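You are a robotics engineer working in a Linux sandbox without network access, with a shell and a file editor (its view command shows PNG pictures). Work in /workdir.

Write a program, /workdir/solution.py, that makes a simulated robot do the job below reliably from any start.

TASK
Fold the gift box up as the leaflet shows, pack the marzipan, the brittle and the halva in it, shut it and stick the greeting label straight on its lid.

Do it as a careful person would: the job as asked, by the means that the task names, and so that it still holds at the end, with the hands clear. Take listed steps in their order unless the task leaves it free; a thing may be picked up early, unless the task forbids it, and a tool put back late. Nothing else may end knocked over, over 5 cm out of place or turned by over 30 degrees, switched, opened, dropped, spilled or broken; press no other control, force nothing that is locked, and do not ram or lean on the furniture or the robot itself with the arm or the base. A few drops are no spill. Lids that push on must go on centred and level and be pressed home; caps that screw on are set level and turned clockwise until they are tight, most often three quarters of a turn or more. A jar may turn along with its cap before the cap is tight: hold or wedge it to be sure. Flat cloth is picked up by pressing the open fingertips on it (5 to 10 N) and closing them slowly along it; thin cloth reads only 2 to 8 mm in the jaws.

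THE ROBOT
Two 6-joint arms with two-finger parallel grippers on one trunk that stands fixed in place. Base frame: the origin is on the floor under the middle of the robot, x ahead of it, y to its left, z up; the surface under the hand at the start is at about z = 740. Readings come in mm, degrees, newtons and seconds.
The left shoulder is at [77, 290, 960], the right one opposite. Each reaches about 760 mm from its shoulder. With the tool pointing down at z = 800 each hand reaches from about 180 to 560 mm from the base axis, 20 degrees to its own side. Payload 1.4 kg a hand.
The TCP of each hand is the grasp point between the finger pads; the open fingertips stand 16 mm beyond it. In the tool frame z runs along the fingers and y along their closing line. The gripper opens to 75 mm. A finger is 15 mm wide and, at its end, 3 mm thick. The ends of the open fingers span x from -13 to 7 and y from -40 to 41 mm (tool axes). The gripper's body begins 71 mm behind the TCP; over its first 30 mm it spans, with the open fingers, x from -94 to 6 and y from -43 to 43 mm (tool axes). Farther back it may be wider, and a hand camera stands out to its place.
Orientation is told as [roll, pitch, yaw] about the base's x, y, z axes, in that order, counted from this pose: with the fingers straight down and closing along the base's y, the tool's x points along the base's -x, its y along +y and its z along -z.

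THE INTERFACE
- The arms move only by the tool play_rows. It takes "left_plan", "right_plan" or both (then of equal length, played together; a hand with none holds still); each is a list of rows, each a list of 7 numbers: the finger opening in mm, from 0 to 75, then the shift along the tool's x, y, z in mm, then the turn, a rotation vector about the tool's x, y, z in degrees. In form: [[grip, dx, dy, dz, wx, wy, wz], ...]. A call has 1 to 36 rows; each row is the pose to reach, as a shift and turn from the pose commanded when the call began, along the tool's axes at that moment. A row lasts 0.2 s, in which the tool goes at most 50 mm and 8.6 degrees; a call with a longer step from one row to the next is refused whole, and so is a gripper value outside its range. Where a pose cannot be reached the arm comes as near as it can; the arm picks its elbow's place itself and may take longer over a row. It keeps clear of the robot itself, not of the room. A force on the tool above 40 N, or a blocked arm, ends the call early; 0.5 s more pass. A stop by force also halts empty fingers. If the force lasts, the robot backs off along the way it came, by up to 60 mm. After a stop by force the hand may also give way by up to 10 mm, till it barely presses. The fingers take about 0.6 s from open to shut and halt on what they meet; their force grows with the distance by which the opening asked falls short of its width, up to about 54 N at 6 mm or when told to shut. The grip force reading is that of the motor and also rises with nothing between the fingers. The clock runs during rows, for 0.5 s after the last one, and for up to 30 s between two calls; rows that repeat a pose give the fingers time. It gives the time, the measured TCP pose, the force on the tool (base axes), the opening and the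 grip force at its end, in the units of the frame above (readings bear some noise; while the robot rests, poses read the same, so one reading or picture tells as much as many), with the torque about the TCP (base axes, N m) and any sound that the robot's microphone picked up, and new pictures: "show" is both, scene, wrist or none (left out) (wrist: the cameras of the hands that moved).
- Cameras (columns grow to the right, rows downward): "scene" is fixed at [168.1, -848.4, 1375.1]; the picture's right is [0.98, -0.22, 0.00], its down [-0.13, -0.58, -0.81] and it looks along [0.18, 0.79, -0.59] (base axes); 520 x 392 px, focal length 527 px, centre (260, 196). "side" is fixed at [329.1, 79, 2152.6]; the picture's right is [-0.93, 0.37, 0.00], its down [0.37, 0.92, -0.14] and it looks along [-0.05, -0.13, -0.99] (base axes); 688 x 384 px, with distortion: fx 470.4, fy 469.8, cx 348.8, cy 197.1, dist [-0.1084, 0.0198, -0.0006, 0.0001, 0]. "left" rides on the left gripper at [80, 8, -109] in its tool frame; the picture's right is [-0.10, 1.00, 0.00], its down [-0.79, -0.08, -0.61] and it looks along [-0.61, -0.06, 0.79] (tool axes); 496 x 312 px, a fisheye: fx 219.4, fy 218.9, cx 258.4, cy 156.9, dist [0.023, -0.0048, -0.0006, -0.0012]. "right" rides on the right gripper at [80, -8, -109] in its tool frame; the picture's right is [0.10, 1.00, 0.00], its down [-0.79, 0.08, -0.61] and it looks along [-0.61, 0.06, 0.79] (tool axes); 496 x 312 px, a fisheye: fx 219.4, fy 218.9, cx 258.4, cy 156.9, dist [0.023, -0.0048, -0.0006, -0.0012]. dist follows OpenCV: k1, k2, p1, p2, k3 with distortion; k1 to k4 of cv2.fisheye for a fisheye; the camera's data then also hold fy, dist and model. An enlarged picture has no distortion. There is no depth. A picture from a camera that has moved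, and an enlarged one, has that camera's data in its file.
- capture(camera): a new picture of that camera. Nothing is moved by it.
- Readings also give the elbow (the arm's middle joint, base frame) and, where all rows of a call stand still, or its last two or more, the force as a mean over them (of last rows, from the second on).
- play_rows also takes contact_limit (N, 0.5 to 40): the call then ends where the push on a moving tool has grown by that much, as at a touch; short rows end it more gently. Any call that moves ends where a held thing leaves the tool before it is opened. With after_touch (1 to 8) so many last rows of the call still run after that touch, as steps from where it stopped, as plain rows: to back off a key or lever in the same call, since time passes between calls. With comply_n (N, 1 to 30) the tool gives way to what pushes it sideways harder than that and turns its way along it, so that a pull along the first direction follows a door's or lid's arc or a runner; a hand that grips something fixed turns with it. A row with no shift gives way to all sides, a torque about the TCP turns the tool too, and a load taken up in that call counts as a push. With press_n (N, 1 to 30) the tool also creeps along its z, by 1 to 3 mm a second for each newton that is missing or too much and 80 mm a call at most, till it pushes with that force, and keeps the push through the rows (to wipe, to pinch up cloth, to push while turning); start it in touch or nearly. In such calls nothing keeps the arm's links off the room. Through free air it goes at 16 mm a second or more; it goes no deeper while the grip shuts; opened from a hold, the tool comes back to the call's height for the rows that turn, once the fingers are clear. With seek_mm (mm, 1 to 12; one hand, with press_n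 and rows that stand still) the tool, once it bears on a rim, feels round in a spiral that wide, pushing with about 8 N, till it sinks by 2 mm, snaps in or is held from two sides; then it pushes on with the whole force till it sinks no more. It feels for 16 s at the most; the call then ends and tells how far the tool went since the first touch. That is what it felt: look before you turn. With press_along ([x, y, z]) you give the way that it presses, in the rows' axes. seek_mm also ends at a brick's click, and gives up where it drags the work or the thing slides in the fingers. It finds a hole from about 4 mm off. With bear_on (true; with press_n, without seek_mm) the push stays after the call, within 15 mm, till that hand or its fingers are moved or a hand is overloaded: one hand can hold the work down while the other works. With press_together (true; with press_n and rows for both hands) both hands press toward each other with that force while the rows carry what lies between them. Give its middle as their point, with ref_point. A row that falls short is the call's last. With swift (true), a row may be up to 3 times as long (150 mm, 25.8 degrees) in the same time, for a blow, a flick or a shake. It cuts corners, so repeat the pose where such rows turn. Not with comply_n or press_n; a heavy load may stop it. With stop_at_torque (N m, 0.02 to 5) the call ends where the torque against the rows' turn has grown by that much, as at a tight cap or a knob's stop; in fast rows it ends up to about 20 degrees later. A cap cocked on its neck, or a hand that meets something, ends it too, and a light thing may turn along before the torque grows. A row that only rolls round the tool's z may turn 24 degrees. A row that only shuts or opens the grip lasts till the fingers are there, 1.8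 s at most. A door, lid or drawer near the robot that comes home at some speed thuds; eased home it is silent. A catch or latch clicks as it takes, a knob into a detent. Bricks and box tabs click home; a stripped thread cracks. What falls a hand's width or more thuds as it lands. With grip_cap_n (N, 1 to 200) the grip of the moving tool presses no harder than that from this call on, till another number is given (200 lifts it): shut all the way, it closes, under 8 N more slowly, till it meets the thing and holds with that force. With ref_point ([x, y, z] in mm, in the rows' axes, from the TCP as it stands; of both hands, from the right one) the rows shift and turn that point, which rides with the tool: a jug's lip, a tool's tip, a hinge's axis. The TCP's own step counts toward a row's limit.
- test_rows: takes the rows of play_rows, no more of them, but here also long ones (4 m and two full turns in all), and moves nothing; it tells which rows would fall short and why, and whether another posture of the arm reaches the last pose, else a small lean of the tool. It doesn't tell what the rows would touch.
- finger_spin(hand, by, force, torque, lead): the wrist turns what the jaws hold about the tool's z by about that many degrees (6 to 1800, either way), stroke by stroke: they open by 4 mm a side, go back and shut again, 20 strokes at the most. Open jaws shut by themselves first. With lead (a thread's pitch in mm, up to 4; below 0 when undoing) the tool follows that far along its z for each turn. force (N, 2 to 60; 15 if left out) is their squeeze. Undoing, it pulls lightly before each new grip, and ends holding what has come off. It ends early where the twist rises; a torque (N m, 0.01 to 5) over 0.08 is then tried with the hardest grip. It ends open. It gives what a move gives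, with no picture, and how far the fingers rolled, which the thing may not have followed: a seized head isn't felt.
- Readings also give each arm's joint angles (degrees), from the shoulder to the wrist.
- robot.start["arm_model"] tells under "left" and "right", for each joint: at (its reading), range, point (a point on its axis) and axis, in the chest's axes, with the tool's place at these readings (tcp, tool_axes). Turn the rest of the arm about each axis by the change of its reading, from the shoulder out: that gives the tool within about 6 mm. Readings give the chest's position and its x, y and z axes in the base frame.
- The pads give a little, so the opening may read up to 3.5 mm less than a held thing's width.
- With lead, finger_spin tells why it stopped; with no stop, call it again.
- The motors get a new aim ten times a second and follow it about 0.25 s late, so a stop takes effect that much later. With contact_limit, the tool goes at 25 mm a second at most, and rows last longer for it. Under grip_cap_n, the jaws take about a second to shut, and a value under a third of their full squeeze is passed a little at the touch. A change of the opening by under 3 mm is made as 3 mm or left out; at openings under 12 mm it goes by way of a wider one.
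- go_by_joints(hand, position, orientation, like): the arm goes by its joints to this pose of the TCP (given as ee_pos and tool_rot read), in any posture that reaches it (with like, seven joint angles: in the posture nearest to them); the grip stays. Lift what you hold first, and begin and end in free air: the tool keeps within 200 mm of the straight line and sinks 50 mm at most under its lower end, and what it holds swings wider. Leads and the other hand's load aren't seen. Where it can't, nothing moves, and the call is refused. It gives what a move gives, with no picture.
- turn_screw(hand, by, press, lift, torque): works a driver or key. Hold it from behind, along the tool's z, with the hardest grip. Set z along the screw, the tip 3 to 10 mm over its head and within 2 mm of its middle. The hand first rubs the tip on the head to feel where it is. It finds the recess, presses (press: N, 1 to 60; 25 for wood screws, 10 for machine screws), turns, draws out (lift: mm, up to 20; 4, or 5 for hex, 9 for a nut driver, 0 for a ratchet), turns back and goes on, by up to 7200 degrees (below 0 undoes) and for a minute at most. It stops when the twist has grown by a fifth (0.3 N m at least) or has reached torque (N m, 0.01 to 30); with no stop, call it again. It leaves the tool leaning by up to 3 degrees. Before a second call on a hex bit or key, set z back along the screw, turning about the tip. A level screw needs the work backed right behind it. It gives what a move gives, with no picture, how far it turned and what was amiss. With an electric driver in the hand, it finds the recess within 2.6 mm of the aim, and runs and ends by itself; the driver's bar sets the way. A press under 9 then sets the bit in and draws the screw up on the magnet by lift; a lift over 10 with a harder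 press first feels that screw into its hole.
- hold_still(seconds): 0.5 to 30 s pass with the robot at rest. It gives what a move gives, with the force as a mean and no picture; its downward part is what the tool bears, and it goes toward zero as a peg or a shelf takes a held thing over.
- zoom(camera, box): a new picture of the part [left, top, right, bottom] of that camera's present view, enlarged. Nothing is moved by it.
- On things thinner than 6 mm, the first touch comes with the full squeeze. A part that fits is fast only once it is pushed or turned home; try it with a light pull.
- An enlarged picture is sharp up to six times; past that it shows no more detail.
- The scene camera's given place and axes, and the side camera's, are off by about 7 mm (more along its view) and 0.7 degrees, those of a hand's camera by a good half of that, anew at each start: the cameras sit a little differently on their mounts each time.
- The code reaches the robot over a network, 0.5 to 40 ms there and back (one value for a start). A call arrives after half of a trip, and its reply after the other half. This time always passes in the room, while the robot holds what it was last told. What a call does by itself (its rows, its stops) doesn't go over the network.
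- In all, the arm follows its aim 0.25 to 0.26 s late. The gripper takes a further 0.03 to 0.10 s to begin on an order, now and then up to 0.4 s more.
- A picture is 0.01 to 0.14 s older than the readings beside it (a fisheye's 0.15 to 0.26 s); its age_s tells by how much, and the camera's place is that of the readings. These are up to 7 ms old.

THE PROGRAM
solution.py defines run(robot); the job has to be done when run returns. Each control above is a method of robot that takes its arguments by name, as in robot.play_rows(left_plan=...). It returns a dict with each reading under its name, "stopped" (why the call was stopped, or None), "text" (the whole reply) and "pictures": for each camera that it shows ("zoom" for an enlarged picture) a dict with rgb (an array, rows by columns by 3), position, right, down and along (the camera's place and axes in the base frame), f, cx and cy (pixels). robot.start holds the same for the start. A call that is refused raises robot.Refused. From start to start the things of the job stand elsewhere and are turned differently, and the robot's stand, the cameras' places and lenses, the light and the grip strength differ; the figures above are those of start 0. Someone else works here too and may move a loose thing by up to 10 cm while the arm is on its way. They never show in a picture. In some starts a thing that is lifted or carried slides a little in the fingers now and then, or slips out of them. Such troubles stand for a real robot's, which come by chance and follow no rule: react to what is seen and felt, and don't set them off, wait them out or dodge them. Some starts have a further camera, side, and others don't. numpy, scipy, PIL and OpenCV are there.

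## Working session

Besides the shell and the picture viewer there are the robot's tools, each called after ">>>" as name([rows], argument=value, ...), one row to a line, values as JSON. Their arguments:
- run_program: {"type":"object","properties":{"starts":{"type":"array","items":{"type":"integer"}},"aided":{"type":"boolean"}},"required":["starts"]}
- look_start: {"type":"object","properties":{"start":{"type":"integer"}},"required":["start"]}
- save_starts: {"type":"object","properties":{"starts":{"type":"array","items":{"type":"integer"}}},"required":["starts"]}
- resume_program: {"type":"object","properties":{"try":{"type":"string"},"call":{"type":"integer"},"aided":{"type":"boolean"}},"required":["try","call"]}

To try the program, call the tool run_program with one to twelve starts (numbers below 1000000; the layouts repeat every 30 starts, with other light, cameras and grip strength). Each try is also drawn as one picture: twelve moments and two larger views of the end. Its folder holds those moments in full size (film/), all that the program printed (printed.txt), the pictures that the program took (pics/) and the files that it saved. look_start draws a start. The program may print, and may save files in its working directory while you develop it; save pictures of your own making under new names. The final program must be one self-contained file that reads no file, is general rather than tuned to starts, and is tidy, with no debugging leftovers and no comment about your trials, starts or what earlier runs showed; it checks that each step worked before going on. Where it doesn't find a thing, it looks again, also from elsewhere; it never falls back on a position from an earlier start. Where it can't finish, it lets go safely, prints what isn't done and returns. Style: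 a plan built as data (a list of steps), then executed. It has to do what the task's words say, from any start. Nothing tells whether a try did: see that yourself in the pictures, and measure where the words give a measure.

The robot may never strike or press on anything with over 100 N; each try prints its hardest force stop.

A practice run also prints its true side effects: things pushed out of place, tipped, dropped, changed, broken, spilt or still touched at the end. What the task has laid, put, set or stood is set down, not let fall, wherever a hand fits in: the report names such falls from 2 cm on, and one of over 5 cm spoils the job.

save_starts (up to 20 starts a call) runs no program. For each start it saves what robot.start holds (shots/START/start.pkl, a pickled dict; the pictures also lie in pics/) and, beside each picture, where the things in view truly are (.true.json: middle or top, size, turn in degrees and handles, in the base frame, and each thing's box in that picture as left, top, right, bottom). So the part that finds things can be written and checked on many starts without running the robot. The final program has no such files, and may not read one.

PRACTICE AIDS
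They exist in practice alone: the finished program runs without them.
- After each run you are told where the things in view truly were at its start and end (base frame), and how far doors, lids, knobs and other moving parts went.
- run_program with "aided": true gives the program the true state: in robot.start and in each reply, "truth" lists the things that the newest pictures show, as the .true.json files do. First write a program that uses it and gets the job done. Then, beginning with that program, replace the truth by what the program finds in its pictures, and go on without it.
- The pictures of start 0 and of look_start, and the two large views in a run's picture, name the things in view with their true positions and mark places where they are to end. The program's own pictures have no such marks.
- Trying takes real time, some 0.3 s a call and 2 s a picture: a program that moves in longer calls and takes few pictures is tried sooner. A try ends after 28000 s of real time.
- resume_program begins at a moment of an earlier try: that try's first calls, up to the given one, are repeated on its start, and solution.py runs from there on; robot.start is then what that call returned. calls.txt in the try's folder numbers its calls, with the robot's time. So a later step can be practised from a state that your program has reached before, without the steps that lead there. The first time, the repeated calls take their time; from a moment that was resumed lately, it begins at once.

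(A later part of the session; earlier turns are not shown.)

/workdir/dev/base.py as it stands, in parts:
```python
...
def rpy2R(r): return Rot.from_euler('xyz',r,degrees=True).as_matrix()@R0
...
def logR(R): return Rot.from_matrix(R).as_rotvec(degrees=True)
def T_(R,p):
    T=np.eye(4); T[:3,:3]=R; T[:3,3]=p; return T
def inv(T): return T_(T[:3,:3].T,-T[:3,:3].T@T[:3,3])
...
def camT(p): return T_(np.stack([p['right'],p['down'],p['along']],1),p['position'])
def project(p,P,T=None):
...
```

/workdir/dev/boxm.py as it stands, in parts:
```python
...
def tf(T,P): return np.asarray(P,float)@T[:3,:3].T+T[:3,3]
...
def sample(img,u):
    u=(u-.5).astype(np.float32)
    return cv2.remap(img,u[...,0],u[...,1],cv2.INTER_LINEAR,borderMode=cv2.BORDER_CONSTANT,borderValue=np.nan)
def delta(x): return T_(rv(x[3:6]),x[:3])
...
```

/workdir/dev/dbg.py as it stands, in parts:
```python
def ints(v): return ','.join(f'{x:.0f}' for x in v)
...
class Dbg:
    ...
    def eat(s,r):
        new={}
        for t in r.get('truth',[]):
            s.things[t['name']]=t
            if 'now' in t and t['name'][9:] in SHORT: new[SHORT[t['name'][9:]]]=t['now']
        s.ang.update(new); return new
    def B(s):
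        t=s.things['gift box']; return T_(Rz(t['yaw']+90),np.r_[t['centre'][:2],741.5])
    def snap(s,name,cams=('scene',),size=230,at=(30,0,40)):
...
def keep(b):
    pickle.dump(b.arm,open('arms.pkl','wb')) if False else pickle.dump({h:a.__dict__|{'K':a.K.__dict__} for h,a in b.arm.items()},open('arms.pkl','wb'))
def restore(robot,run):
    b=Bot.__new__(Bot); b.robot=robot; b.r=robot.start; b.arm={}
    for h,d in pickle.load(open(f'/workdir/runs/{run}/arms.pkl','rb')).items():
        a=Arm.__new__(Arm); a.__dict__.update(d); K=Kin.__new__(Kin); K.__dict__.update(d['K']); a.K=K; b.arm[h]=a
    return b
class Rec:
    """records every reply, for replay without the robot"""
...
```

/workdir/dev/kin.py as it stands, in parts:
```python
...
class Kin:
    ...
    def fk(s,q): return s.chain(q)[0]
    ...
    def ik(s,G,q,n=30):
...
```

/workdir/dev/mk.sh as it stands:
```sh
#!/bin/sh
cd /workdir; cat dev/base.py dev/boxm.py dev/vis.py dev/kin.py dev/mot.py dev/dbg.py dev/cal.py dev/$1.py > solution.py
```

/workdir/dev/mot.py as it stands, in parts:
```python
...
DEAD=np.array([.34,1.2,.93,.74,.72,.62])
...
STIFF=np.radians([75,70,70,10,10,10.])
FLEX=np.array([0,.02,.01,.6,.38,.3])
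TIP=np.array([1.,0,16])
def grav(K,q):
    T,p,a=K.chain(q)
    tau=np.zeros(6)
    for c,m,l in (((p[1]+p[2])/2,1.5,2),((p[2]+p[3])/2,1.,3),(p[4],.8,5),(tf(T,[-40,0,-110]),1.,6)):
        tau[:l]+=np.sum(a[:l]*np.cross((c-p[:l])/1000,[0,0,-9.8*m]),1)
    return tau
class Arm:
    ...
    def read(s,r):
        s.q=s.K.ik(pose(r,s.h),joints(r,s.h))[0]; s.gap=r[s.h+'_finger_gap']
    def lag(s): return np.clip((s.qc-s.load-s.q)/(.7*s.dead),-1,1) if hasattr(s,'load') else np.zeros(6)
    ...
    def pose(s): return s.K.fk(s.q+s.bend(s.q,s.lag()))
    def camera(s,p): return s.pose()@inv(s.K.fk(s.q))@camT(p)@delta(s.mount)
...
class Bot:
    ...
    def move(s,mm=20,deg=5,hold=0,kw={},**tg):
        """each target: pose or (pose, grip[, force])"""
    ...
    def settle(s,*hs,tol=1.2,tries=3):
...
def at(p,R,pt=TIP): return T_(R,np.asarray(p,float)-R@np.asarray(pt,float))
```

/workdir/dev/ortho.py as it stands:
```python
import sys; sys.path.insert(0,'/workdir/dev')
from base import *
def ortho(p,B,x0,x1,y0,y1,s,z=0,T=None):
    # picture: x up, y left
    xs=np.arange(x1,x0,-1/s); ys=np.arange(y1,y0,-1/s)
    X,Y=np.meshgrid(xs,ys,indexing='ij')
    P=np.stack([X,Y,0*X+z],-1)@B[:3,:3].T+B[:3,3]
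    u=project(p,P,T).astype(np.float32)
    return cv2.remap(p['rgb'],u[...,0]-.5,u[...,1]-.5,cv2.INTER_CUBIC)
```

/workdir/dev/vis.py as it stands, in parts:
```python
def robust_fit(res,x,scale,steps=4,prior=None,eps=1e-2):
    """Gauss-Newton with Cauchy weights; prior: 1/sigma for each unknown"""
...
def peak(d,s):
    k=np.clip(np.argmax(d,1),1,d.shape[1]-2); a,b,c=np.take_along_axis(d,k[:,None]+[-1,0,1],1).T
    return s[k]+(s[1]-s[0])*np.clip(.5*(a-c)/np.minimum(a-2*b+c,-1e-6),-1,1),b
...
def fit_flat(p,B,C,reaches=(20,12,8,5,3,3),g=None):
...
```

```bash
cd /workdir && cat >> dev/vis.py <<'EOF'
FINGER_BACK=[(6,3.3,11),(6,4.2,6),(6,5.3,0),(6,6.35,-6),(6,7.6,-12),(6,9.95,-18),(6,12.45,-24),(6,15,-30)]
FINGER_PAD=[(-9.7,.4,12),(-14.3,.4,7),(-19.8,.4,0),(-23.9,.4,-7),(-28.2,.4,-14)]
FINGER_END=[(6,1.5,14.8)]
def finger_edges(gap):
    P=np.array(FINGER_BACK+FINGER_PAD+FINGER_END)+[0,gap/2,0]; D=np.array([(0,1,0)]*8+[(0,-1,0)]*5+[(0,0,1.)])
    return np.vstack([P,P*[1,-1,1]]),np.vstack([D,D*[1,-1,1]])
def fit_mount(pics,X,gap):
    p=pics[0]; img=cv2.GaussianBlur(np.mean([q['rgb'][...,1] for q in pics],0).astype(np.float32),(0,0),.6)
    P,D=finger_edges(gap); m=np.zeros(6)
    for reach in (14,8,5,3,2.5):
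        u=project(p,P,X@delta(m)); n=project(p,P+D,X@delta(m))-u; n/=np.linalg.norm(n,axis=1)[:,None]
        s=np.arange(-reach-1,reach+1.1,.5); pr=np.log(sample(img,u[:,None]+s[None,:,None]*n[:,None])+20) if reach>4 else sample(img,u[:,None]+s[None,:,None]*n[:,None])
        t=u+peak(pr[:,4:]-pr[:,:-4],s[2:-2])[0][:,None]*n
        m,r,A=robust_fit(lambda m:((project(p,P,X@delta(m))-t)*n).sum(1),m,max(.4,reach/5),2,1/MOUNT_SPREAD)
    return m,A,np.median(np.abs(r))
MOUNT_SPREAD=np.array([2.5,2.5,4.5,.3,.3,.3])
EOF
cat > dev/cal.py <<'EOF'
def calibrate(b,B):
    cx=np.clip(B[0,3]+50,330,450); cy=B[1,3]*.7
    views={h:[] for h in H}; pics={h:[] for h in H}
    for dx,dy,z,r,p,y in ((-20,150,940,10,0,0),(20,120,880,0,-22,-30),(-30,170,870,42,10,5),(40,190,890,25,-18,40),(0,195,870,14,8,65),(10,170,860,25,0,20)):
        tg={h:(T_(rpy2R([-s*r,p,-s*y]),[cx+dx,cy+s*dy,z]),75) for h,s in zip(H,(1,-1))}
        r=b.move(mm=35,deg=7,hold=3,kw=dict(show='wrist'),**tg)
        for h,a in b.arm.items():
            p=r['pictures'][h]; pics[h].append(p)
            C,n,e,_,_=fit_flat(p,B,a.camera(p),(24,16,12,8,5,3,2,2))
            views[h].append((a.q.copy(),a.bend(a.q,a.lag())-a.off,inv(a.K.fk(a.q))@camT(p),C,np.abs(a.qc-a.q)))
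    for h,a in b.arm.items():
        m,A,e=fit_mount(pics[h],views[h][0][2],a.gap); L=np.linalg.cholesky(A).T
        def res(x):
            o=[L@(x[6:]-m)]
            for q,bend,X,C,_ in views[h]:
                Tp=a.K.fk(q+bend+x[:6]); Tt=C@inv(X@delta(x[6:]))
                o.append(np.r_[tf(Tt,TIP)-tf(Tp,TIP),logR(Tt[:3,:3]@Tp[:3,:3].T)*4])
            return np.ravel(o)*2
        x,r,_=robust_fit(res,np.r_[np.zeros(6),m],2,3,np.r_[1/np.array([1,1.2,1.2,2,1.5,2]),np.zeros(6)])
        a.off,a.mount=x[:6],x[6:]; a.goal=a.pose()
        a.dead=.5*DEAD+.5*np.median([v[4] for v in views[h]],0)
        print(h,x,'mount',m,round(e,2),'rms',np.abs(r).reshape(-1,6).max(1)*.5)
EOF
cat > dev/e9.py <<'EOF'
def run(robot):
    robot=Rec(robot); b=Bot(robot); d=Dbg(b); B=d.B(); calibrate(b,B); out=[]
    for k,(roll,pitch,yaw) in enumerate(((5,0,0),(35,0,0),(0,-25,0),(20,10,-60))):
        def P(s,z): return B@at([-15,s*265,z],rpy2R([-s*roll,pitch,-s*yaw]))
        S=dict(zip(H,(1,-1)))
        def rec(kind,**tg):
            r=b.move(hold=3,kw=dict(show='wrist'),**tg)
            for h,a in b.arm.items(): out.append((h,kind,a.q.copy(),a.qc.copy(),a.load.copy(),a.gap,pose(r,h),r['pictures'][h]))
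        rec('view',**{h:[(P(s,70),0),P(s,20)] for h,s in S.items()})
        b.move(mm=10,**{h:P(s,0) for h,s in S.items()})
        for F in ((0,0,-4),(0,0,-14),(0,4,-14),(0,1,-14),(0,-4,-14),(0,-1,-14),(4,0,-14),(-4,0,-14),(0,0,-5)):
            rec('touch',**{h:(P(s,0),0,np.array(F)*[1,s,1]) for h,s in S.items()})
        rec('view',**{h:P(s,70) for h,s in S.items()})
    pickle.dump((B,robot.start['arm_model'],out,{h:(a.off,a.mount) for h,a in b.arm.items()}),open('cal.pkl','wb'))
EOF
dev/mk.sh e9
```

```text
(no output)
```

>>> run_program(starts=[7,8], aided=true)

```text
start 7: the program ran to its end; ended at 95 s after 54 calls; force stops 0; side effects: none; picture: runs/017_start7/film.png
truly, at the start (base frame, mm): gift box middle [317.0, -31.0, 741.0], turned -97.0 degrees; marzipan middle [570.0, 432.0, 757.0], turned 165.0 degrees; gift box inside top [321.0, -31.0, 743.0], turned -97.0 degrees; brittle middle [555.0, 351.0, 756.0], turned 169.0 degrees; halva middle [539.0, 271.0, 757.0], turned 173.0 degrees; greeting label middle [469.0, -362.0, 815.0], turned -106.0 degrees; gift box front wall middle [225.0, -19.0, 741.0], turned to 0.0 degrees (shut 90.0, open 0.0); gift box right front ear middle [211.0, -140.0, 741.0], turned to -0.0 degrees (shut 90.0, open 0.0); gift box right outer wall middle [301.0, -160.0, 741.0], turned to 0.0 degrees (shut 90.0, open 0.0); gift box right wall top middle [296.0, -194.0, 741.0], turned to 0.0 degrees (shut 90.0, open 0.0); gift box back wall middle [410.0, -43.0, 741.0], turned to -0.0 degrees (shut 90.0, open 0.0); gift box right back ear middle [393.0, -164.0, 741.0], turned to 0.0 degrees (shut 90.0, open 0.0); gift box left front ear middle [242.0, 102.0, 741.0], turned to -0.0 degrees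 (shut 90.0, open 0.0); gift box right inner wall middle [292.0, -228.0, 741.0], turned to 0.0 degrees (shut 90.0, open 0.0); gift box left outer wall middle [334.0, 98.0, 741.0], turned to 0.0 degrees (shut 90.0, open 0.0); gift box left wall top middle [339.0, 133.0, 741.0], turned to 0.0 degrees (shut 90.0, open 0.0)
truly, at the end (base frame, mm): gift box middle [317.0, -31.0, 741.0], turned -97.0 degrees; marzipan middle [570.0, 432.0, 757.0], turned 165.0 degrees; gift box inside top [321.0, -31.0, 743.0], turned -97.0 degrees; brittle middle [555.0, 351.0, 756.0], turned 169.0 degrees; halva middle [539.0, 271.0, 757.0], turned 173.0 degrees; greeting label middle [469.0, -362.0, 815.0], turned -106.0 degrees; gift box left inner wall middle [343.0, 167.0, 741.0], turned to 0.0 degrees (shut 90.0, open 0.0); gift box left wall top middle [339.0, 133.0, 741.0], turned to 0.0 degrees (shut 90.0, open 0.0); gift box right inner wall middle [292.0, -228.0, 741.0], turned to 0.0 degrees (shut 90.0, open 0.0); gift box left outer wall middle [334.0, 98.0, 741.0], turned to 0.0 degrees (shut 90.0, open 0.0); gift box right wall top middle [296.0, -194.0, 741.0], turned to 0.0 degrees (shut 90.0, open 0.0); gift box left back ear middle [424.0, 79.0, 741.0], turned to 0.0 degrees (shut 90.0, open 0.0); label feeder middle [508.0, -373.0, 777.0], turned -106.0 degrees; gift box right outer wall middle [301.0, -160.0, 741.0], turned to 0.0 degrees (shut 90.0, open 0.0); gift box right back ear middle [393.0, -164.0, 741.0], turned to 0.0 degrees (shut 90.0, open 0.0); sweets board middle [555.0, 351.0, 744.0], turned 169.0 degrees
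truly, parts that move: gift box front wall turns from 90 (shut) to 0 (open) degrees: 0 at the start, 0 to 0 on the way, 0 at the end; gift box right front ear turns from 90 (shut) to 0 (open) degrees: -0 at the start, -0 to -0 on the way, -0 at the end; gift box right outer wall turns from 90 (shut) to 0 (open) degrees: 0 at the start, 0 to 0 on the way, 0 at the end; gift box right wall top turns from 90 (shut) to 0 (open) degrees: 0 at the start, 0 to 0 on the way, 0 at the end; gift box back wall turns from 90 (shut) to 0 (open) degrees: -0 at the start, -0 to -0 on the way, -0 at the end; gift box right back ear turns from 90 (shut) to 0 (open) degrees: 0 at the start, 0 to 0 on the way, 0 at the end; gift box left front ear turns from 90 (shut) to 0 (open) degrees: -0 at the start, -0 to -0 on the way, -0 at the end; gift box right inner wall turns from 90 (shut) to 0 (open) degrees: 0 at the start, 0 to 0 on the way, 0 at the end
left [ 0.9 -2.3  2.8 -3.2  0.7  0.6 -0.4  1.4 -2.6 -0.4  0.1  0. ] mount [-0.3  2.4 -2.5 -0.1  0.1  0. ] 0.14 rms [1.3 3.4 3.1 5.8 5.6 4.  4.3]
right [ 0.5 -0.8  0.8 -1.2  1.1  2.3  5.6  1.   9.1 -0.   0.3  0.3] mount [ 5.6  0.9  9.1 -0.   0.3  0.2] 0.22 rms [0.3 1.  2.2 1.4 0.4 0.8 0.5]
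SHORT right row 9 (row 9: the arm would meet the robot's body; short by 9.0 mm and 0.0 degrees)
SHORT right row 1 (row 1: the arm would meet the robot's body; short by 9.0 mm and 1.0 degrees)
SHORT right row 1 (row 1: the arm would meet the robot's body; short by 4.0 mm and 1.0 degrees)
SHORT right row 1 (row 1: the arm would meet the robot's body; short by 6.0 mm and 2.0 degrees)
SHORT right row 9 (row 9: the arm would meet the robot's body; short by 2.0 mm and 7.0 degrees)
SHORT right row 1 (row 1: the arm would meet the robot's body; short by 10.0 mm and 0.0 degrees)
SHORT right row 1 (row 1: the arm would meet the robot's body; short by 7.0 mm and 1.0 degrees)
SHORT right row 1 (row 1: the arm would meet the robot's body; short by 8.0 mm and 2.0 degrees)
SHORT right row 1 (row 1: the arm would meet the robot's body; short by 8.0 mm and 2.0 degrees)
SHORT right row 2 (row 2: the arm would meet the robot's body; short by 11.0 mm and 2.0 degrees)

start 8: the program ran to its end; ended at 91 s after 54 calls; force stops 0; side effects: none; picture: runs/017_start8/film.png
truly, at the start (base frame, mm): gift box middle [258.0, -9.0, 741.0], turned -86.0 degrees; marzipan middle [607.0, 224.0, 757.0], turned 82.0 degrees; gift box inside top [262.0, -8.0, 743.0], turned -86.0 degrees; brittle middle [525.0, 230.0, 756.0], turned 86.0 degrees; halva middle [443.0, 235.0, 757.0], turned 90.0 degrees; greeting label middle [393.0, -468.0, 815.0], turned -68.0 degrees; gift box right outer wall middle [266.0, -138.0, 741.0], turned to 0.0 degrees (shut 90.0, open 0.0); gift box right back ear middle [357.0, -125.0, 741.0], turned to 0.0 degrees (shut 90.0, open 0.0); gift box right wall top middle [268.0, -173.0, 741.0], turned to 0.0 degrees (shut 90.0, open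 0.0); gift box right inner wall middle [270.0, -207.0, 741.0], turned to 0.0 degrees (shut 90.0, open 0.0); gift box back wall middle [351.0, -3.0, 741.0], turned to -0.0 degrees (shut 90.0, open 0.0); gift box right front ear middle [174.0, -136.0, 741.0], turned to 0.0 degrees (shut 90.0, open 0.0); gift box right lid wing middle [450.0, -107.0, 741.0], turned to 0.0 degrees (shut 90.0, open 0.0); gift box front wall middle [165.0, -14.0, 741.0], turned to 0.0 degrees (shut 90.0, open 0.0); gift box lid middle [442.0, 3.0, 741.0], turned to -0.0 degrees (shut 90.0, open 0.0); gift box left back ear middle [342.0, 119.0, 741.0], turned to 0.0 degrees (shut 90.0, open 0.0)
truly, at the end (base frame, mm): gift box middle [258.0, -9.0, 741.0], turned -86.0 degrees; marzipan middle [607.0, 224.0, 757.0], turned 82.0 degrees; gift box inside top [262.0, -8.0, 743.0], turned -86.0 degrees; brittle middle [525.0, 230.0, 756.0], turned 86.0 degrees; halva middle [443.0, 235.0, 757.0], turned 90.0 degrees; greeting label middle [393.0, -468.0, 815.0], turned -68.0 degrees; gift box left inner wall middle [246.0, 190.0, 741.0], turned to 0.0 degrees (shut 90.0, open 0.0); gift box left wall top middle [248.0, 156.0, 741.0], turned to 0.0 degrees (shut 90.0, open 0.0); gift box left outer wall middle [250.0, 121.0, 741.0], turned to 0.0 degrees (shut 90.0, open 0.0); gift box right inner wall middle [270.0, -207.0, 741.0], turned to 0.0 degrees (shut 90.0, open 0.0); gift box left back ear middle [342.0, 119.0, 741.0], turned to 0.0 degrees (shut 90.0, open 0.0); gift box right wall top middle [268.0, -173.0, 741.0], turned to 0.0 degrees (shut 90.0, open 0.0); gift box right outer wall middle [266.0, -138.0, 741.0], turned to 0.0 degrees (shut 90.0, open 0.0); gift box right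 back ear middle [357.0, -125.0, 741.0], turned to 0.0 degrees (shut 90.0, open 0.0); gift box left front ear middle [159.0, 108.0, 741.0], turned to 0.0 degrees (shut 90.0, open 0.0); gift box right front ear middle [174.0, -136.0, 741.0], turned to 0.0 degrees (shut 90.0, open 0.0)
truly, parts that move: gift box right outer wall turns from 90 (shut) to 0 (open) degrees: 0 at the start, 0 to 0 on the way, 0 at the end; gift box right back ear turns from 90 (shut) to 0 (open) degrees: 0 at the start, 0 to 0 on the way, 0 at the end; gift box right wall top turns from 90 (shut) to 0 (open) degrees: 0 at the start, 0 to 0 on the way, 0 at the end; gift box right inner wall turns from 90 (shut) to 0 (open) degrees: 0 at the start, 0 to 0 on the way, 0 at the end; gift box back wall turns from 90 (shut) to 0 (open) degrees: -0 at the start, -0 to -0 on the way, -0 at the end; gift box right front ear turns from 90 (shut) to 0 (open) degrees: 0 at the start, 0 to 0 on the way, 0 at the end; gift box right lid wing turns from 90 (shut) to 0 (open) degrees: 0 at the start, 0 to 0 on the way, 0 at the end; gift box front wall turns from 90 (shut) to 0 (open) degrees: 0 at the start, 0 to 0 on the way, 0 at the end
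left [ 0.3 -1.5  1.4 -1.5  0.1  0.4 -0.6 -1.4  6.9 -0.1 -0.   0.1] mount [-0.5 -1.   6.9  0.1 -0.   0.1] 0.17 rms [0.6 0.9 2.  1.1 1.2 2.1 0.6]
right [-1.3  0.5 -1.2  1.5 -1.2  4.8 -4.  -3.9 -4.9 -0.2 -0.3  0. ] mount [-4.  -3.3 -5.   0.1 -0.3 -0.1] 0.17 rms [0.9 2.6 3.6 2.5 1.  2.  1.1]
SHORT left  row 2 (row 2: the arm would meet the robot's body; short by 3.0 mm and 1.0 degrees)
SHORT left  row 1 (row 1: the arm would meet the robot's body; short by 4.0 mm and 1.0 degrees)
SHORT left  row 3 (row 3: the arm would meet the robot's body; short by 6.0 mm and 1.0 degrees)
SHORT left  row 1 (row 1: the arm would meet the robot's body; short by 4.0 mm and 3.0 degrees)
SHORT left  row 1 (row 1: the arm would meet the robot's body; short by 9.0 mm and 0.0 degrees)
SHORT left  row 3 (row 3: the arm would meet the robot's body; short by 24.0 mm and 5.0 degrees)
SHORT right row 10 (row 10: the arm would meet the robot's body; short by 17.0 mm and 2.0 degrees)
SHORT right row 1 (row 1: the arm would meet the robot's body; short by 10.0 mm and 1.0 degrees)
SHORT right row 1 (row 1: the arm would meet the robot's body; short by 8.0 mm and 1.0 degrees)
SHORT right row 1 (row 1: the arm would meet the robot's body; short by 9.0 mm and 2.0 degrees)
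SHORT right row 1 (row 1: the arm would meet the robot's body; short by 8.0 mm and 2.0 degrees)
SHORT right row 2 (row 2: the arm would meet the robot's body; short by 5.0 mm and 1.0 degrees)
```

```bash
cd /workdir && cat > /tmp/t.py <<'EOF'
exec(open('/workdir/dev/lib.py').read())
np.set_printoptions(precision=2); BP=10
for run in ('7','8'):
  B,am,out,cal=pickle.load(open(f'runs/017_start{run}/cal.pkl','rb'))
  for h in H:
    if (run,h) not in (('7','left'),('8','right')): continue
    K=Kin(am[h]); off,mt=cal[h]; print(run,h)
    for i,(hh,kind,q,qc,load,gap,M,p) in enumerate([o for o in out if o[0]==h][:22]):
        X=inv(M)@camT(p)@delta(mt); C,n,e,_,A=fit_flat(p,B,K.fk(q+off)@X,(16,12,8,5,3,2,2))
        T=C@inv(X); qt,_=K.ik(T,q)
        print(kind[0],n,'dq',qt-q-off,'g',grav(K,q)[3:5],'ext',(qc-q)*STIFF,'tip',tf(T,TIP)-tf(K.fk(q+off+FLEX*grav(K,q)),TIP),round(tf(T,TIP)[2]-740,1))
EOF
python3 /tmp/t.py
```

```text
7 left
v 343 dq [ 0.04 -0.12  0.56 -0.65  0.03 -0.28] g [0.18 0.05] ext [-0.59  1.04  0.64 -0.1   0.09  0.08] tip [ 0.49 -0.03 -0.49] 18.0
t 331 dq [ 0.06 -0.07  0.62 -0.7   0.25 -0.13] g [0.16 0.06] ext [-0.44  2.38 -0.99 -0.5  -0.05 -0.16] tip [ 0.05  0.54 -0.85] 0.4
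t 332 dq [ 0.03 -0.13  0.61 -0.63  0.05 -0.1 ] g [0.16 0.06] ext [-0.23  4.79  0.09 -1.05  0.16 -0.18] tip [ 0.01 -0.   -0.41] 0.5
t 330 dq [ 0.01 -0.08  0.62 -0.69 -0.25 -0.12] g [0.16 0.05] ext [-0.67  4.34  0.61 -0.92  0.81 -0.34] tip [-0.13 -0.79 -0.6 ] 0.2
t 329 dq [-0.23 -0.01  0.61 -0.63 -0.07 -0.08] g [0.16 0.05] ext [ 0.4   2.06  0.43 -1.03  0.3  -0.12] tip [-0.2   0.95 -0.9 ] 0.2
t 332 dq [-0.33 -0.    0.62 -0.63  0.43 -0.26] g [0.17 0.06] ext [ 1.66  1.85 -0.   -1.22 -0.52  0.21] tip [ 0.08  3.1  -1.12] 0.2
t 328 dq [-0.28 -0.03  0.57 -0.55  0.03 -0.2 ] g [0.16 0.05] ext [ 0.81  1.98  0.22 -1.11  0.14 -0.  ] tip [-0.07  1.57 -0.72] 0.6
t 328 dq [-0.25 -0.02  0.63 -0.37  0.   -0.16] g [0.17 0.05] ext [ 0.3   1.09 -1.33 -2.03  0.22 -0.17] tip [-1.39  1.53 -0.71] 0.3
t 327 dq [-0.24  0.01  0.49 -0.83  0.15 -0.02] g [0.15 0.05] ext [ 0.71  2.87  2.   -0.12  0.01 -0.12] tip [ 1.57  1.36 -1.01] 0.4
t 331 dq [-0.25  0.01  0.61 -0.64  0.24 -0.21] g [0.16 0.06] ext [ 0.32 -0.36 -0.69 -0.58 -0.05  0.06] tip [-0.09  2.13 -1.14] 0.3
v 449 dq [-0.27 -0.4   0.56 -0.39  0.32 -0.24] g [0.21 0.06] ext [ 0.39 -1.43 -0.97  0.11 -0.15  0.08] tip [0.75 2.36 0.62] 72.9
v 423 dq [-0.48 -1.69  0.69  0.83  0.37 -0.86] g [-0.12  0.3 ] ext [-0.62  1.14  0.71 -0.29 -0.18 -0.09] tip [-1.26  3.31  7.4 ] 27.9
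t 429 dq [-0.44 -0.31  1.83 -1.08  0.31 -1.1 ] g [-0.04  0.3 ] ext [-0.51  3.78  0.14 -0.65  0.22  0.05] tip [-6.59  2.65 -2.66] 5.9
t 444 dq [-0.46 -0.13  0.05 -0.59  0.1  -1.09] g [-0.03  0.3 ] ext [-0.52  6.16  2.07 -1.29  1.12 -0.23] tip [3.96 3.25 0.23] 4.8
t 439 dq [-0.46 -0.05  1.   -1.55 -0.18 -0.96] g [-0.03  0.29] ext [-1.45  5.93  1.64 -1.15  1.65 -0.38] tip [ 0.54  2.05 -2.26] 1.3
t 441 dq [-0.54 -0.1   1.03 -1.64  0.15 -0.96] g [-0.04  0.3 ] ext [-0.3   6.1   2.06 -1.09  1.23 -0.27] tip [ 0.84  3.37 -2.68] 1.8
t 422 dq [-0.72 -0.04  0.95 -1.66  0.37 -0.97] g [-0.07  0.31] ext [ 0.62  5.85  2.06 -1.12  0.74 -0.11] tip [ 1.25  4.77 -3.29] 3.5
t 421 dq [-0.36 -0.03  0.96 -1.34  0.09 -0.94] g [-0.06  0.3 ] ext [-0.84  5.69  0.78 -1.38  1.31 -0.24] tip [-0.39  2.15 -2.44] 1.6
t 454 dq [-0.48 -0.17  1.16 -0.95  0.12 -0.96] g [0.01 0.29] ext [-0.42  4.72 -0.35 -2.1   1.11 -0.41] tip [-2.51  2.69 -1.7 ] 1.7
t 441 dq [-0.85 -0.05  0.61 -1.84  0.27 -0.86] g [-0.03  0.3 ] ext [ 0.99  6.85  4.35 -0.26  1.22 -0.26] tip [ 4.82  5.58 -2.63] 2.1
t 397 dq [-0.8  -0.05  0.98 -1.45  0.41 -1.13] g [-0.22  0.31] ext [ 0.26  3.64  0.67 -1.16  0.78 -0.09] tip [-0.14  4.9  -3.25] 12.2
v 397 dq [-0.53 -0.59  1.26 -1.25  0.33 -1.02] g [-0.15  0.32] ext [ 1.63 -0.54  5.26 -1.4   0.7  -0.04] tip [-0.98  3.57 -1.87] 101.7
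8 right
v 294 dq [ 0.08  0.9  -0.65 -0.28 -0.36 -0.11] g [0.28 0.03] ext [-0.35  0.94  0.46 -0.09  0.1   0.07] tip [ 4.6   1.59 -1.45] 17.4
t 276 dq [-0.29  0.86 -0.64 -0.07 -0.19 -0.04] g [0.27 0.03] ext [ 0.74  0.55 -1.23 -0.39 -0.09 -0.07] tip [ 3.76 -0.2  -1.45] -1.1
t 278 dq [-0.27  0.91 -0.68 -0.04 -0.32 -0.38] g [0.28 0.03] ext [ 0.8   0.8  -0.08 -0.78 -0.02  0.08] tip [ 3.77  0.01 -1.5 ] -0.9
t 276 dq [-0.15  0.89 -0.64 -0.17 -0.7  -0.06] g [0.28 0.03] ext [ 0.08  0.85  0.05 -0.7   0.61 -0.1 ] tip [ 3.98  1.89 -1.48] -1.1
t 277 dq [-0.21  0.89 -0.65 -0.11 -0.43 -0.09] g [0.28 0.03] ext [ 0.42  0.8  -0.1  -0.74  0.11  0.02] tip [ 3.89  0.83 -1.48] -1.2
t 279 dq [-0.55  0.87 -0.69  0.79  1.11 -0.54] g [0.33 0.06] ext [ 0.62  0.74 -0.18 -0.6  -0.28  0.11] tip [ 0.98 -5.78 -1.24] -0.8
t 282 dq [ 0.06  0.83 -0.74 -0.05 -0.67 -0.05] g [0.33 0.06] ext [-1.11  0.86 -0.17 -0.22  0.55 -0.24] tip [ 4.52  2.64 -0.9 ] -0.6
t 282 dq [ 0.12  0.83 -0.52 -0.04 -1.16 -0.  ] g [0.34 0.05] ext [-1.26  0.02 -1.64 -1.23  0.57 -0.25] tip [ 2.64  4.3  -1.12] -0.7
t 272 dq [-0.05  0.63 -1.   -2.47 -0.26  0.08] g [0.02 0.03] ext [-0.54  1.35  0.14 -0.54  0.26 -0.05] tip [17.12  1.65 -3.56] 1.6
t 274 dq [ 0.15  0.93 -0.71 -0.12 -0.25 -0.08] g [0.2  0.03] ext [-0.35 -1.03 -1.09 -0.78  0.18  0.03] tip [ 3.95  1.46 -1.59] 0.3
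v 341 dq [-0.25  1.   -0.21 -1.08 -0.13 -0.01] g [0.18 0.03] ext [ 0.26 -1.91  0.17 -0.62  0.08 -0.1 ] tip [ 4.92 -0.14 -3.26] 73.8
v 353 dq [ 2.7   0.46 -0.6  -0.68  2.91  1.83] g [0.17 0.08] ext [-21.92  26.58  -1.53  -1.66  -4.17  -3.74] tip [ 5.88  1.45 -1.31] 74.3
t 352 dq [ 0.29  0.95 -0.49 -0.53 -0.4   0.2 ] g [0.17 0.07] ext [-19.48  28.72  -3.26  -2.27  -3.88  -3.01] tip [ 4.34  2.34 -1.86] 60.9
t 323 dq [ 0.49  0.89 -0.37 -0.75 -0.53  0.4 ] g [0.25 0.02] ext [-18.44  28.72  -3.07  -2.53  -4.01  -2.63] tip [ 4.94  3.57 -2.3 ] 50.7
t 309 dq [ 0.43  0.93 -0.31 -0.79 -0.68  0.35] g [ 0.26 -0.02] ext [-18.34  28.44  -3.27  -2.74  -4.06  -2.44] tip [ 4.75  3.72 -2.74] 50.6
t 311 dq [ 0.42  0.97 -0.33 -0.83 -0.3   0.3 ] g [ 0.26 -0.  ] ext [-17.79  28.67  -2.97  -2.55  -4.22  -2.36] tip [ 4.84  2.43 -2.78] 50.4
t 342 dq [ 0.06  0.89 -0.49 -0.7  -0.14  0.27] g [0.26 0.05] ext [-17.23  28.84  -2.5   -2.23  -4.16  -2.59] tip [ 5.53  0.59 -1.97] 51.1
t 329 dq [ 0.1   0.98 -0.42 -0.8  -0.55  0.35] g [0.25 0.03] ext [-17.79  28.49  -2.8   -2.43  -4.04  -2.63] tip [ 5.23  2.14 -2.51] 49.9
t 357 dq [ 0.36  0.9  -0.27 -0.71 -0.65  0.44] g [0.44 0.02] ext [-17.79  27.52  -2.45  -2.64  -4.29  -2.09] tip [ 4.62  3.66 -2.45] 51.4
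t 318 dq [ 0.02  0.95 -1.   -3.61 -0.37 -1.35] g [0.12 0.02] ext [-18.05  29.27  -1.86  -2.23  -3.77  -2.88] tip [21.73 -1.04 -4.32] 50.5
t 345 dq [-0.03  1.07 -0.5  -0.63 -0.28  0.12] g [0.13 0.05] ext [-18.33  27.03  -3.43  -2.28  -4.15  -2.81] tip [ 4.43  0.69 -2.5 ] 54.0
v 347 dq [-0.28  0.83  0.06 -0.98 -0.03 -0.15] g [0.21 0.08] ext [-28.67  19.4    4.2   -1.68  -4.04  -4.33] tip [ 3.9  -0.61 -3.39] 129.8
```

```bash
cd /workdir && cat > dev/e8.py <<'EOF'
def run(robot):
    robot=Rec(robot); b=restore(robot,'016_start7'); d=Dbg(b); d.eat(robot.capture(camera='scene')); B=d.B()
    def P(p,rpy,pt=TIP): return B@at(p,rpy2R(rpy),pt)
    def W(f): return B[:3,:3]@f
    hold=P([0,40,2],[-30,0,0])
    b.move(left=(P([0,40,40],[-30,0,0]),0)); b.settle('left')
    b.move(left=[hold,(hold,0,[0,0,-12])],mm=10)
    G=60; lo=[1,-G/2,16]; o=[8,0,0]
    b.move(right=(P([0,-245,30],o,lo),G)); b.settle('right')
    b.move(right=[P([0,-240,-0.5],o,lo),(P([0,-240,-0.5],o,lo),G,[0,0,-2])],mm=8)
    b.move(right=[(P([0,-228,-0.5],o,lo),G,[0,0,-2]),(P([0,-228,-0.5],o,lo),G,W([0,6,-1]))],mm=4,hold=1)
    sn=lambda n:d.snap(n,('scene',),at=(0,-130,50),size=150)
    sn('in')
    b.move(right=[(P([0,y,z],o,lo),G,W([0,f,0])) for y,z,f in ((-227,15,6),(-222,35,5),(-210,55,3))],mm=12); sn('up')
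    for y,z in ((-190,60),(-160,55),(-130,50),(-110,45),(-100,40),(-85,35),(-70,25)):
        b.move(right=P([0,y,z],o,lo),mm=8); sn('push')
    b.move(right=P([0,-200,25],o,lo),mm=15); sn('off')
    robot.hold_still(seconds=10); sn('10s'); keep(b)
EOF
dev/mk.sh e8
```

```text
(no output)
```

>>> resume_program(try="016_start7", call=8, aided=true)

```text
start 7: the program ran to its end; ended at 60 s after 44 calls; force stops 0; side effects: eid box is still touched; picture: runs/018_start7/film.png
truly, at the start (base frame, mm): gift box middle [317.0, -31.0, 741.0], turned -97.0 degrees; marzipan middle [570.0, 432.0, 757.0], turned 165.0 degrees; gift box inside top [321.0, -31.0, 743.0], turned -97.0 degrees; brittle middle [555.0, 351.0, 756.0], turned 169.0 degrees; halva middle [539.0, 271.0, 757.0], turned 173.0 degrees; greeting label middle [469.0, -362.0, 815.0], turned -106.0 degrees; gift box front wall middle [225.0, -19.0, 741.0], turned to 0.0 degrees (shut 90.0, open 0.0); gift box right front ear middle [211.0, -140.0, 741.0], turned to -0.0 degrees (shut 90.0, open 0.0); gift box right outer wall middle [301.0, -160.0, 741.0], turned to 0.0 degrees (shut 90.0, open 0.0); gift box right wall top middle [296.0, -194.0, 741.0], turned to 0.0 degrees (shut 90.0, open 0.0); gift box back wall middle [410.0, -43.0, 741.0], turned to -0.0 degrees (shut 90.0, open 0.0); gift box right back ear middle [393.0, -164.0, 741.0], turned to 0.0 degrees (shut 90.0, open 0.0); gift box left front ear middle [242.0, 102.0, 741.0], turned to -0.0 degrees (shut 90.0, open 0.0); gift box right inner wall middle [292.0, -228.0, 741.0], turned to 0.0 degrees (shut 90.0, open 0.0); gift box left outer wall middle [334.0, 98.0, 741.0], turned to 0.0 degrees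 (shut 90.0, open 0.0); gift box left wall top middle [339.0, 133.0, 741.0], turned to 0.0 degrees (shut 90.0, open 0.0)
truly, at the end (base frame, mm): gift box middle [318.0, -32.0, 741.0], turned -97.0 degrees; marzipan middle [570.0, 432.0, 757.0], turned 165.0 degrees; gift box inside top [321.0, -33.0, 743.0], turned -97.0 degrees; brittle middle [555.0, 351.0, 756.0], turned 169.0 degrees; halva middle [539.0, 271.0, 757.0], turned 173.0 degrees; greeting label middle [469.0, -362.0, 815.0], turned -106.0 degrees; gift box right wall top middle [296.0, -196.0, 743.0], turned to -1.0 degrees (shut 90.0, open 0.0); gift box right inner wall middle [292.0, -230.0, 742.0], turned to -1.0 degrees (shut 90.0, open 0.0); gift box right outer wall middle [301.0, -161.0, 742.0], turned to 1.0 degrees (shut 90.0, open 0.0); gift box left outer wall middle [334.0, 97.0, 741.0], turned to 0.0 degrees (shut 90.0, open 0.0); gift box front wall middle [226.0, -20.0, 741.0], turned to 0.0 degrees (shut 90.0, open 0.0); gift box left front ear middle [242.0, 101.0, 742.0], turned to 0.0 degrees (shut 90.0, open 0.0); gift box right front ear middle [211.0, -142.0, 742.0], turned to 0.0 degrees (shut 90.0, open 0.0); gift box back wall middle [410.0, -44.0, 741.0], turned to 0.0 degrees (shut 90.0, open 0.0); gift box left wall top middle [339.0, 131.0, 742.0], turned to -0.0 degrees (shut 90.0, open 0.0); gift box right back ear middle [393.0, -165.0, 742.0], turned to 0.0 degrees (shut 90.0, open 0.0)
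truly, parts that move: gift box front wall turns from 90 (shut) to 0 (open) degrees: 0 at the start, 0 to 0 on the way, 0 at the end; gift box right front ear turns from 90 (shut) to 0 (open) degrees: -0 at the start, -0 to -0 on the way, 0 at the end; gift box right outer wall turns from 90 (shut) to 0 (open) degrees: 0 at the start, 0 to 1 on the way, 1 at the end; gift box right wall top turns from 90 (shut) to 0 (open) degrees: 0 at the start, -1 to 0 on the way, -1 at the end; gift box back wall turns from 90 (shut) to 0 (open) degrees: -0 at the start, -0 to -0 on the way, 0 at the end; gift box right back ear turns from 90 (shut) to 0 (open) degrees: 0 at the start, 0 to 0 on the way, 0 at the end; gift box left front ear turns from 90 (shut) to 0 (open) degrees: -0 at the start, -0 to -0 on the way, 0 at the end; gift box right inner wall turns from 90 (shut) to 0 (open) degrees: 0 at the start, -1 to 0 on the way, -1 at the end
#0 in 317 -32 741 -7 0  | l -6,45,5 e-5,4,3 g0 r 2,-193,3 e3,4,-1 g60
#1 up 318 -32 741 -7 0 innerR=-1 outerR=1 topR=-1 | r 6,-168,61 e8,11,2 g60
#2 push 318 -32 741 -7 0 innerR=-1 outerR=1 topR=-1 | r -2,-160,63 e-1,-0,-1 g60
#3 push 318 -32 741 -7 0 innerR=-1 outerR=1 topR=-1 | r -1,-130,59 e0,-1,-0 g60
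#4 push 318 -32 741 -7 0 innerR=-1 outerR=1 topR=-1 | r -2,-101,53 e-1,-1,-1 g60
#5 push 318 -32 741 -7 0 outerR=1 topR=-1 | r -1,-80,48 e-0,-1,-1 g60
#6 push 318 -32 741 -7 0 outerR=1 topR=-1 | r -1,-71,43 e-0,-1,-1 g60
#7 push 318 -32 741 -7 0 outerR=1 topR=-1 | r -2,-56,39 e-1,-1,-0 g60
#8 push 318 -32 741 -7 0 outerR=1 topR=-1 | r -1,-40,29 e1,-1,-0 g60
#9 off 318 -32 741 -7 0 innerR=-1 outerR=1 topR=-1 | r -2,-169,27 e-1,0,-2 g60
#10 10s 318 -32 741 -7 0 innerR=-1 outerR=1 topR=-1 |
```

```bash
cd /workdir && cat >> dev/dbg.py <<'EOF'
def peek(d,names,cam='scene',size=130,at=(0,-130,30),keep_=True):
    p=d.b.robot.start['pictures'].get(cam) or d.b.robot.capture(camera=cam)['pictures'][cam]
    m=tf(d.B(),at); u=project(p,m); w=size*p['f']/np.linalg.norm(m-p['position']); hh,ww=p['rgb'].shape[:2]
    r=d.b.robot.zoom(camera=cam,box=[int(v) for v in (max(0,u[0]-w),max(0,u[1]-w*.7),min(ww,u[0]+w),min(hh,u[1]+w*.7))]); new=d.eat(r)
    d.log.append(('',[r['pictures']['zoom']],dict(d.ang),d.B(),{h:(a.pose(),a.gap,a.q) for h,a in d.b.arm.items()})); pickle.dump(d.log,open('log.pkl','wb'))
    return '/'.join(f'{new[n]:.0f}' if n in new else '?' for n in names)
EOF
cat > dev/e8.py <<'EOF'
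def run(robot):
    robot=Rec(robot); b=restore(robot,'016_start7'); d=Dbg(b); d.eat(robot.capture(camera='scene')); B=d.B()
    def P(p,rpy,pt=TIP): return B@at(p,rpy2R(rpy),pt)
    def W(f): return B[:3,:3]@f
    hold=P([0,40,2],[-30,0,0])
    b.move(left=(P([0,40,40],[-30,0,0]),0)); b.settle('left')
    b.move(left=[hold,(hold,0,[0,0,-12])],mm=10)
    for G,th,F in ((60,8,1.5),(60,8,3),(60,4,3),(60,15,3),(60,8,4.5),(60,8,6)):
        lo=[1,-G/2,15]; o=[th,0,0]; B=d.B()
        b.move(right=(P([0,-245,30],o,lo),G))
        b.move(right=[P([0,-240,-1.5],o,lo),(P([0,-240,-1.5],o,lo),G,[0,0,-2])],mm=8)
        b.move(right=[(P([0,-228,-1.5],o,lo),G,[0,0,-2]),(P([0,-228,-1.5],o,lo),G,W([0,F,-1]))],mm=4,hold=1)
        def st(): return f"{len(d.log)}: {ints(tf(inv(B)@b.arm['right'].pose(),lo)[1:])} "+peek(d,('outerR','topR','innerR'))
        out=[st()]
        for y,z,f in ((-228,3,F),(-228,8,F),(-227,15,F),(-225,25,F),(-221,40,F),(-210,55,F*.7)):
            b.move(right=(P([0,y,z],o,lo),G,W([0,f,0])),mm=5); out.append(st())
        b.move(right=P([0,-260,50],o,lo),mm=15); out.append(st()); print(G,th,F,*out,sep=' | ')
EOF
dev/mk.sh e8
```

```text
(no output)
```

>>> resume_program(try="016_start7", call=8, aided=true)

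```text
start 7: the program ran to its end; ended at 105 s after 162 calls; force stops 0; side effects: eid box is still touched; picture: runs/019_start7/film.png
truly, at the start (base frame, mm): gift box middle [317.0, -31.0, 741.0], turned -97.0 degrees; marzipan middle [570.0, 432.0, 757.0], turned 165.0 degrees; gift box inside top [321.0, -31.0, 743.0], turned -97.0 degrees; brittle middle [555.0, 351.0, 756.0], turned 169.0 degrees; halva middle [539.0, 271.0, 757.0], turned 173.0 degrees; greeting label middle [469.0, -362.0, 815.0], turned -106.0 degrees; gift box front wall middle [225.0, -19.0, 741.0], turned to 0.0 degrees (shut 90.0, open 0.0); gift box right front ear middle [211.0, -140.0, 741.0], turned to -0.0 degrees (shut 90.0, open 0.0); gift box right outer wall middle [301.0, -160.0, 741.0], turned to 0.0 degrees (shut 90.0, open 0.0); gift box right wall top middle [296.0, -194.0, 741.0], turned to 0.0 degrees (shut 90.0, open 0.0); gift box back wall middle [410.0, -43.0, 741.0], turned to -0.0 degrees (shut 90.0, open 0.0); gift box right back ear middle [393.0, -164.0, 741.0], turned to 0.0 degrees (shut 90.0, open 0.0); gift box left front ear middle [242.0, 102.0, 741.0], turned to -0.0 degrees (shut 90.0, open 0.0); gift box right inner wall middle [292.0, -228.0, 741.0], turned to 0.0 degrees (shut 90.0, open 0.0); gift box left outer wall middle [334.0, 98.0, 741.0], turned to 0.0 degrees (shut 90.0, open 0.0); gift box left wall top middle [339.0, 133.0, 741.0], turned to 0.0 degrees (shut 90.0, open 0.0)
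truly, at the end (base frame, mm): gift box middle [318.0, -32.0, 741.0], turned -97.0 degrees; marzipan middle [570.0, 432.0, 757.0], turned 165.0 degrees; gift box inside top [322.0, -32.0, 743.0], turned -97.0 degrees; brittle middle [555.0, 351.0, 756.0], turned 169.0 degrees; halva middle [539.0, 271.0, 757.0], turned 173.0 degrees; greeting label middle [469.0, -362.0, 815.0], turned -106.0 degrees; gift box right inner wall middle [292.0, -229.0, 743.0], turned to -0.3 degrees (shut 90.0, open 0.0); gift box left outer wall middle [334.0, 97.0, 741.0], turned to 0.0 degrees (shut 90.0, open 0.0); gift box right wall top middle [297.0, -195.0, 743.0], turned to -0.6 degrees (shut 90.0, open 0.0); gift box front wall middle [226.0, -20.0, 742.0], turned to 0.0 degrees (shut 90.0, open 0.0); gift box left front ear middle [242.0, 101.0, 742.0], turned to 0.0 degrees (shut 90.0, open 0.0); gift box back wall middle [410.0, -44.0, 741.0], turned to 0.0 degrees (shut 90.0, open 0.0); gift box left wall top middle [338.0, 132.0, 742.0], turned to -0.0 degrees (shut 90.0, open 0.0); gift box left back ear middle [424.0, 78.0, 742.0], turned to 0.0 degrees (shut 90.0, open 0.0); gift box right outer wall middle [301.0, -161.0, 742.0], turned to 0.9 degrees (shut 90.0, open 0.0); gift box left inner wall middle [343.0, 166.0, 742.0], turned to -0.0 degrees (shut 90.0, open 0.0)
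truly, parts that move: gift box front wall turns from 90 (shut) to 0 (open) degrees: 0 at the start, 0 to 0 on the way, 0 at the end; gift box right front ear turns from 90 (shut) to 0 (open) degrees: -0 at the start, -0 to -0 on the way, 0 at the end; gift box right outer wall turns from 90 (shut) to 0 (open) degrees: 0 at the start, 0 to 15.9 on the way, 0.9 at the end; gift box right wall top turns from 90 (shut) to 0 (open) degrees: 0 at the start, -0.7 to 13.4 on the way, -0.6 at the end; gift box back wall turns from 90 (shut) to 0 (open) degrees: -0 at the start, -0 to -0 on the way, 0 at the end; gift box right back ear turns from 90 (shut) to 0 (open) degrees: 0 at the start, 0 to 0 on the way, 0 at the end; gift box left front ear turns from 90 (shut) to 0 (open) degrees: -0 at the start, -0 to -0 on the way, 0 at the end; gift box right inner wall turns from 90 (shut) to 0 (open) degrees: 0 at the start, -0.5 to 12.6 on the way, -0.3 at the end
60 | 8 | 1.5 | 0: -239,-1 0/-0/-0 | 1: -225,2 0/0/0 | 2: -221,9 0/0/0 | 3: -221,15 0/0/0 | 4: -220,25 0/0/0 | 5: -216,40 0/0/0 | 6: -206,55 0/0/0 | 7: -258,50 0/0/0
60 | 8 | 3 | 8: -235,-1 0/0/0 | 9: -225,2 1/0/0 | 10: -225,7 3/1/1 | 11: -219,16 0/1/1 | 12: -214,25 0/1/1 | 13: -210,40 0/1/1 | 14: -202,55 0/1/1 | 15: -256,50 0/1/1
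60 | 4 | 3 | 16: -231,-1 0/-0/0 | 17: -225,1 1/-0/0 | 18: -224,7 3/1/1 | 19: -220,16 0/1/1 | 20: -213,25 0/1/1 | 21: -208,40 0/1/1 | 22: -201,55 0/1/1 | 23: -258,50 0/1/1
60 | 15 | 3 | 24: -233,0 0/1/1 | 25: -224,2 1/1/1 | 26: -225,7 3/1/1 | 27: -223,15 5/3/2 | 28: -223,25 7/5/4 | 29: -218,40 11/8/7 | 30: -212,55 15/11/10 | 31: -256,51 1/-1/-0
60 | 8 | 4.5 | 32: -226,-0 1/-1/-0 | 33: -223,2 2/-0/-0 | 34: -223,8 3/1/1 | 35: -217,17 1/1/1 | 36: -207,27 1/1/1 | 37: -202,42 1/1/1 | 38: -196,56 1/1/1 | 39: -256,49 1/1/1
60 | 8 | 6 | 40: -224,-0 1/1/1 | 41: -222,2 3/1/1 | 42: -222,9 4/2/2 | 43: -220,15 6/3/3 | 44: -219,26 7/7/7 | 45: -212,41 11/11/10 | 46: -206,56 16/13/13 | 47: -255,50 1/-1/-0
```

```bash
cd /workdir && cat > dev/e8.py <<'EOF'
def run(robot):
    robot=Rec(robot); b=restore(robot,'016_start7'); d=Dbg(b); d.eat(robot.capture(camera='scene')); B=d.B()
    def P(p,rpy,pt=TIP): return B@at(p,rpy2R(rpy),pt)
    def W(f): return B[:3,:3]@f
    hold=P([0,40,2],[-30,0,0])
    b.move(left=(P([0,40,40],[-30,0,0]),0)); b.settle('left')
    b.move(left=[hold,(hold,0,[0,0,-15])],mm=10)
    G=60; lo=[1,-G/2,15]
    for th in (8,14,20,28):
      out=[]
      for F,mm in ((5,5),(8,5),(5,15),(8,15)):
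        o=[th,0,0]; B=d.B()
        b.move(right=[(P([0,-215,70],o,lo),G),P([0,-215,10],o,lo),(P([0,-215,1.5],o,lo),G,[0,0,-3]),P([0,-220,15],o,lo),P([0,-238,15],o,lo),P([0,-238,-1.5],o,lo),(P([0,-238,-1.5],o,lo),G,[0,0,-1])],mm=10)
        b.move(right=[(P([0,-228,-1.5],o,lo),G,[0,0,-1]),(P([0,-228,-1.5],o,lo),G,W([0,F,-1]))],mm=5,hold=1)
        def st(): return f"{ints(tf(inv(B)@b.arm['right'].pose(),lo)[1:])} "+peek(d,('outerR','topR','innerR'))
        a=st()
        b.move(right=[(P([0,y,z],o,lo),G,W([0,f,0])) for y,z,f in ((-227,15,F),(-222,40,F*.7))],mm=mm); out.append(f'F{F} v{mm} {a} > {st()}')
        b.move(right=[P([0,-228,15],o,lo),P([0,-250,15],o,lo)],mm=15)
      print(th,*out,sep=' | ')
EOF
dev/mk.sh e8
```

```text
(no output)
```

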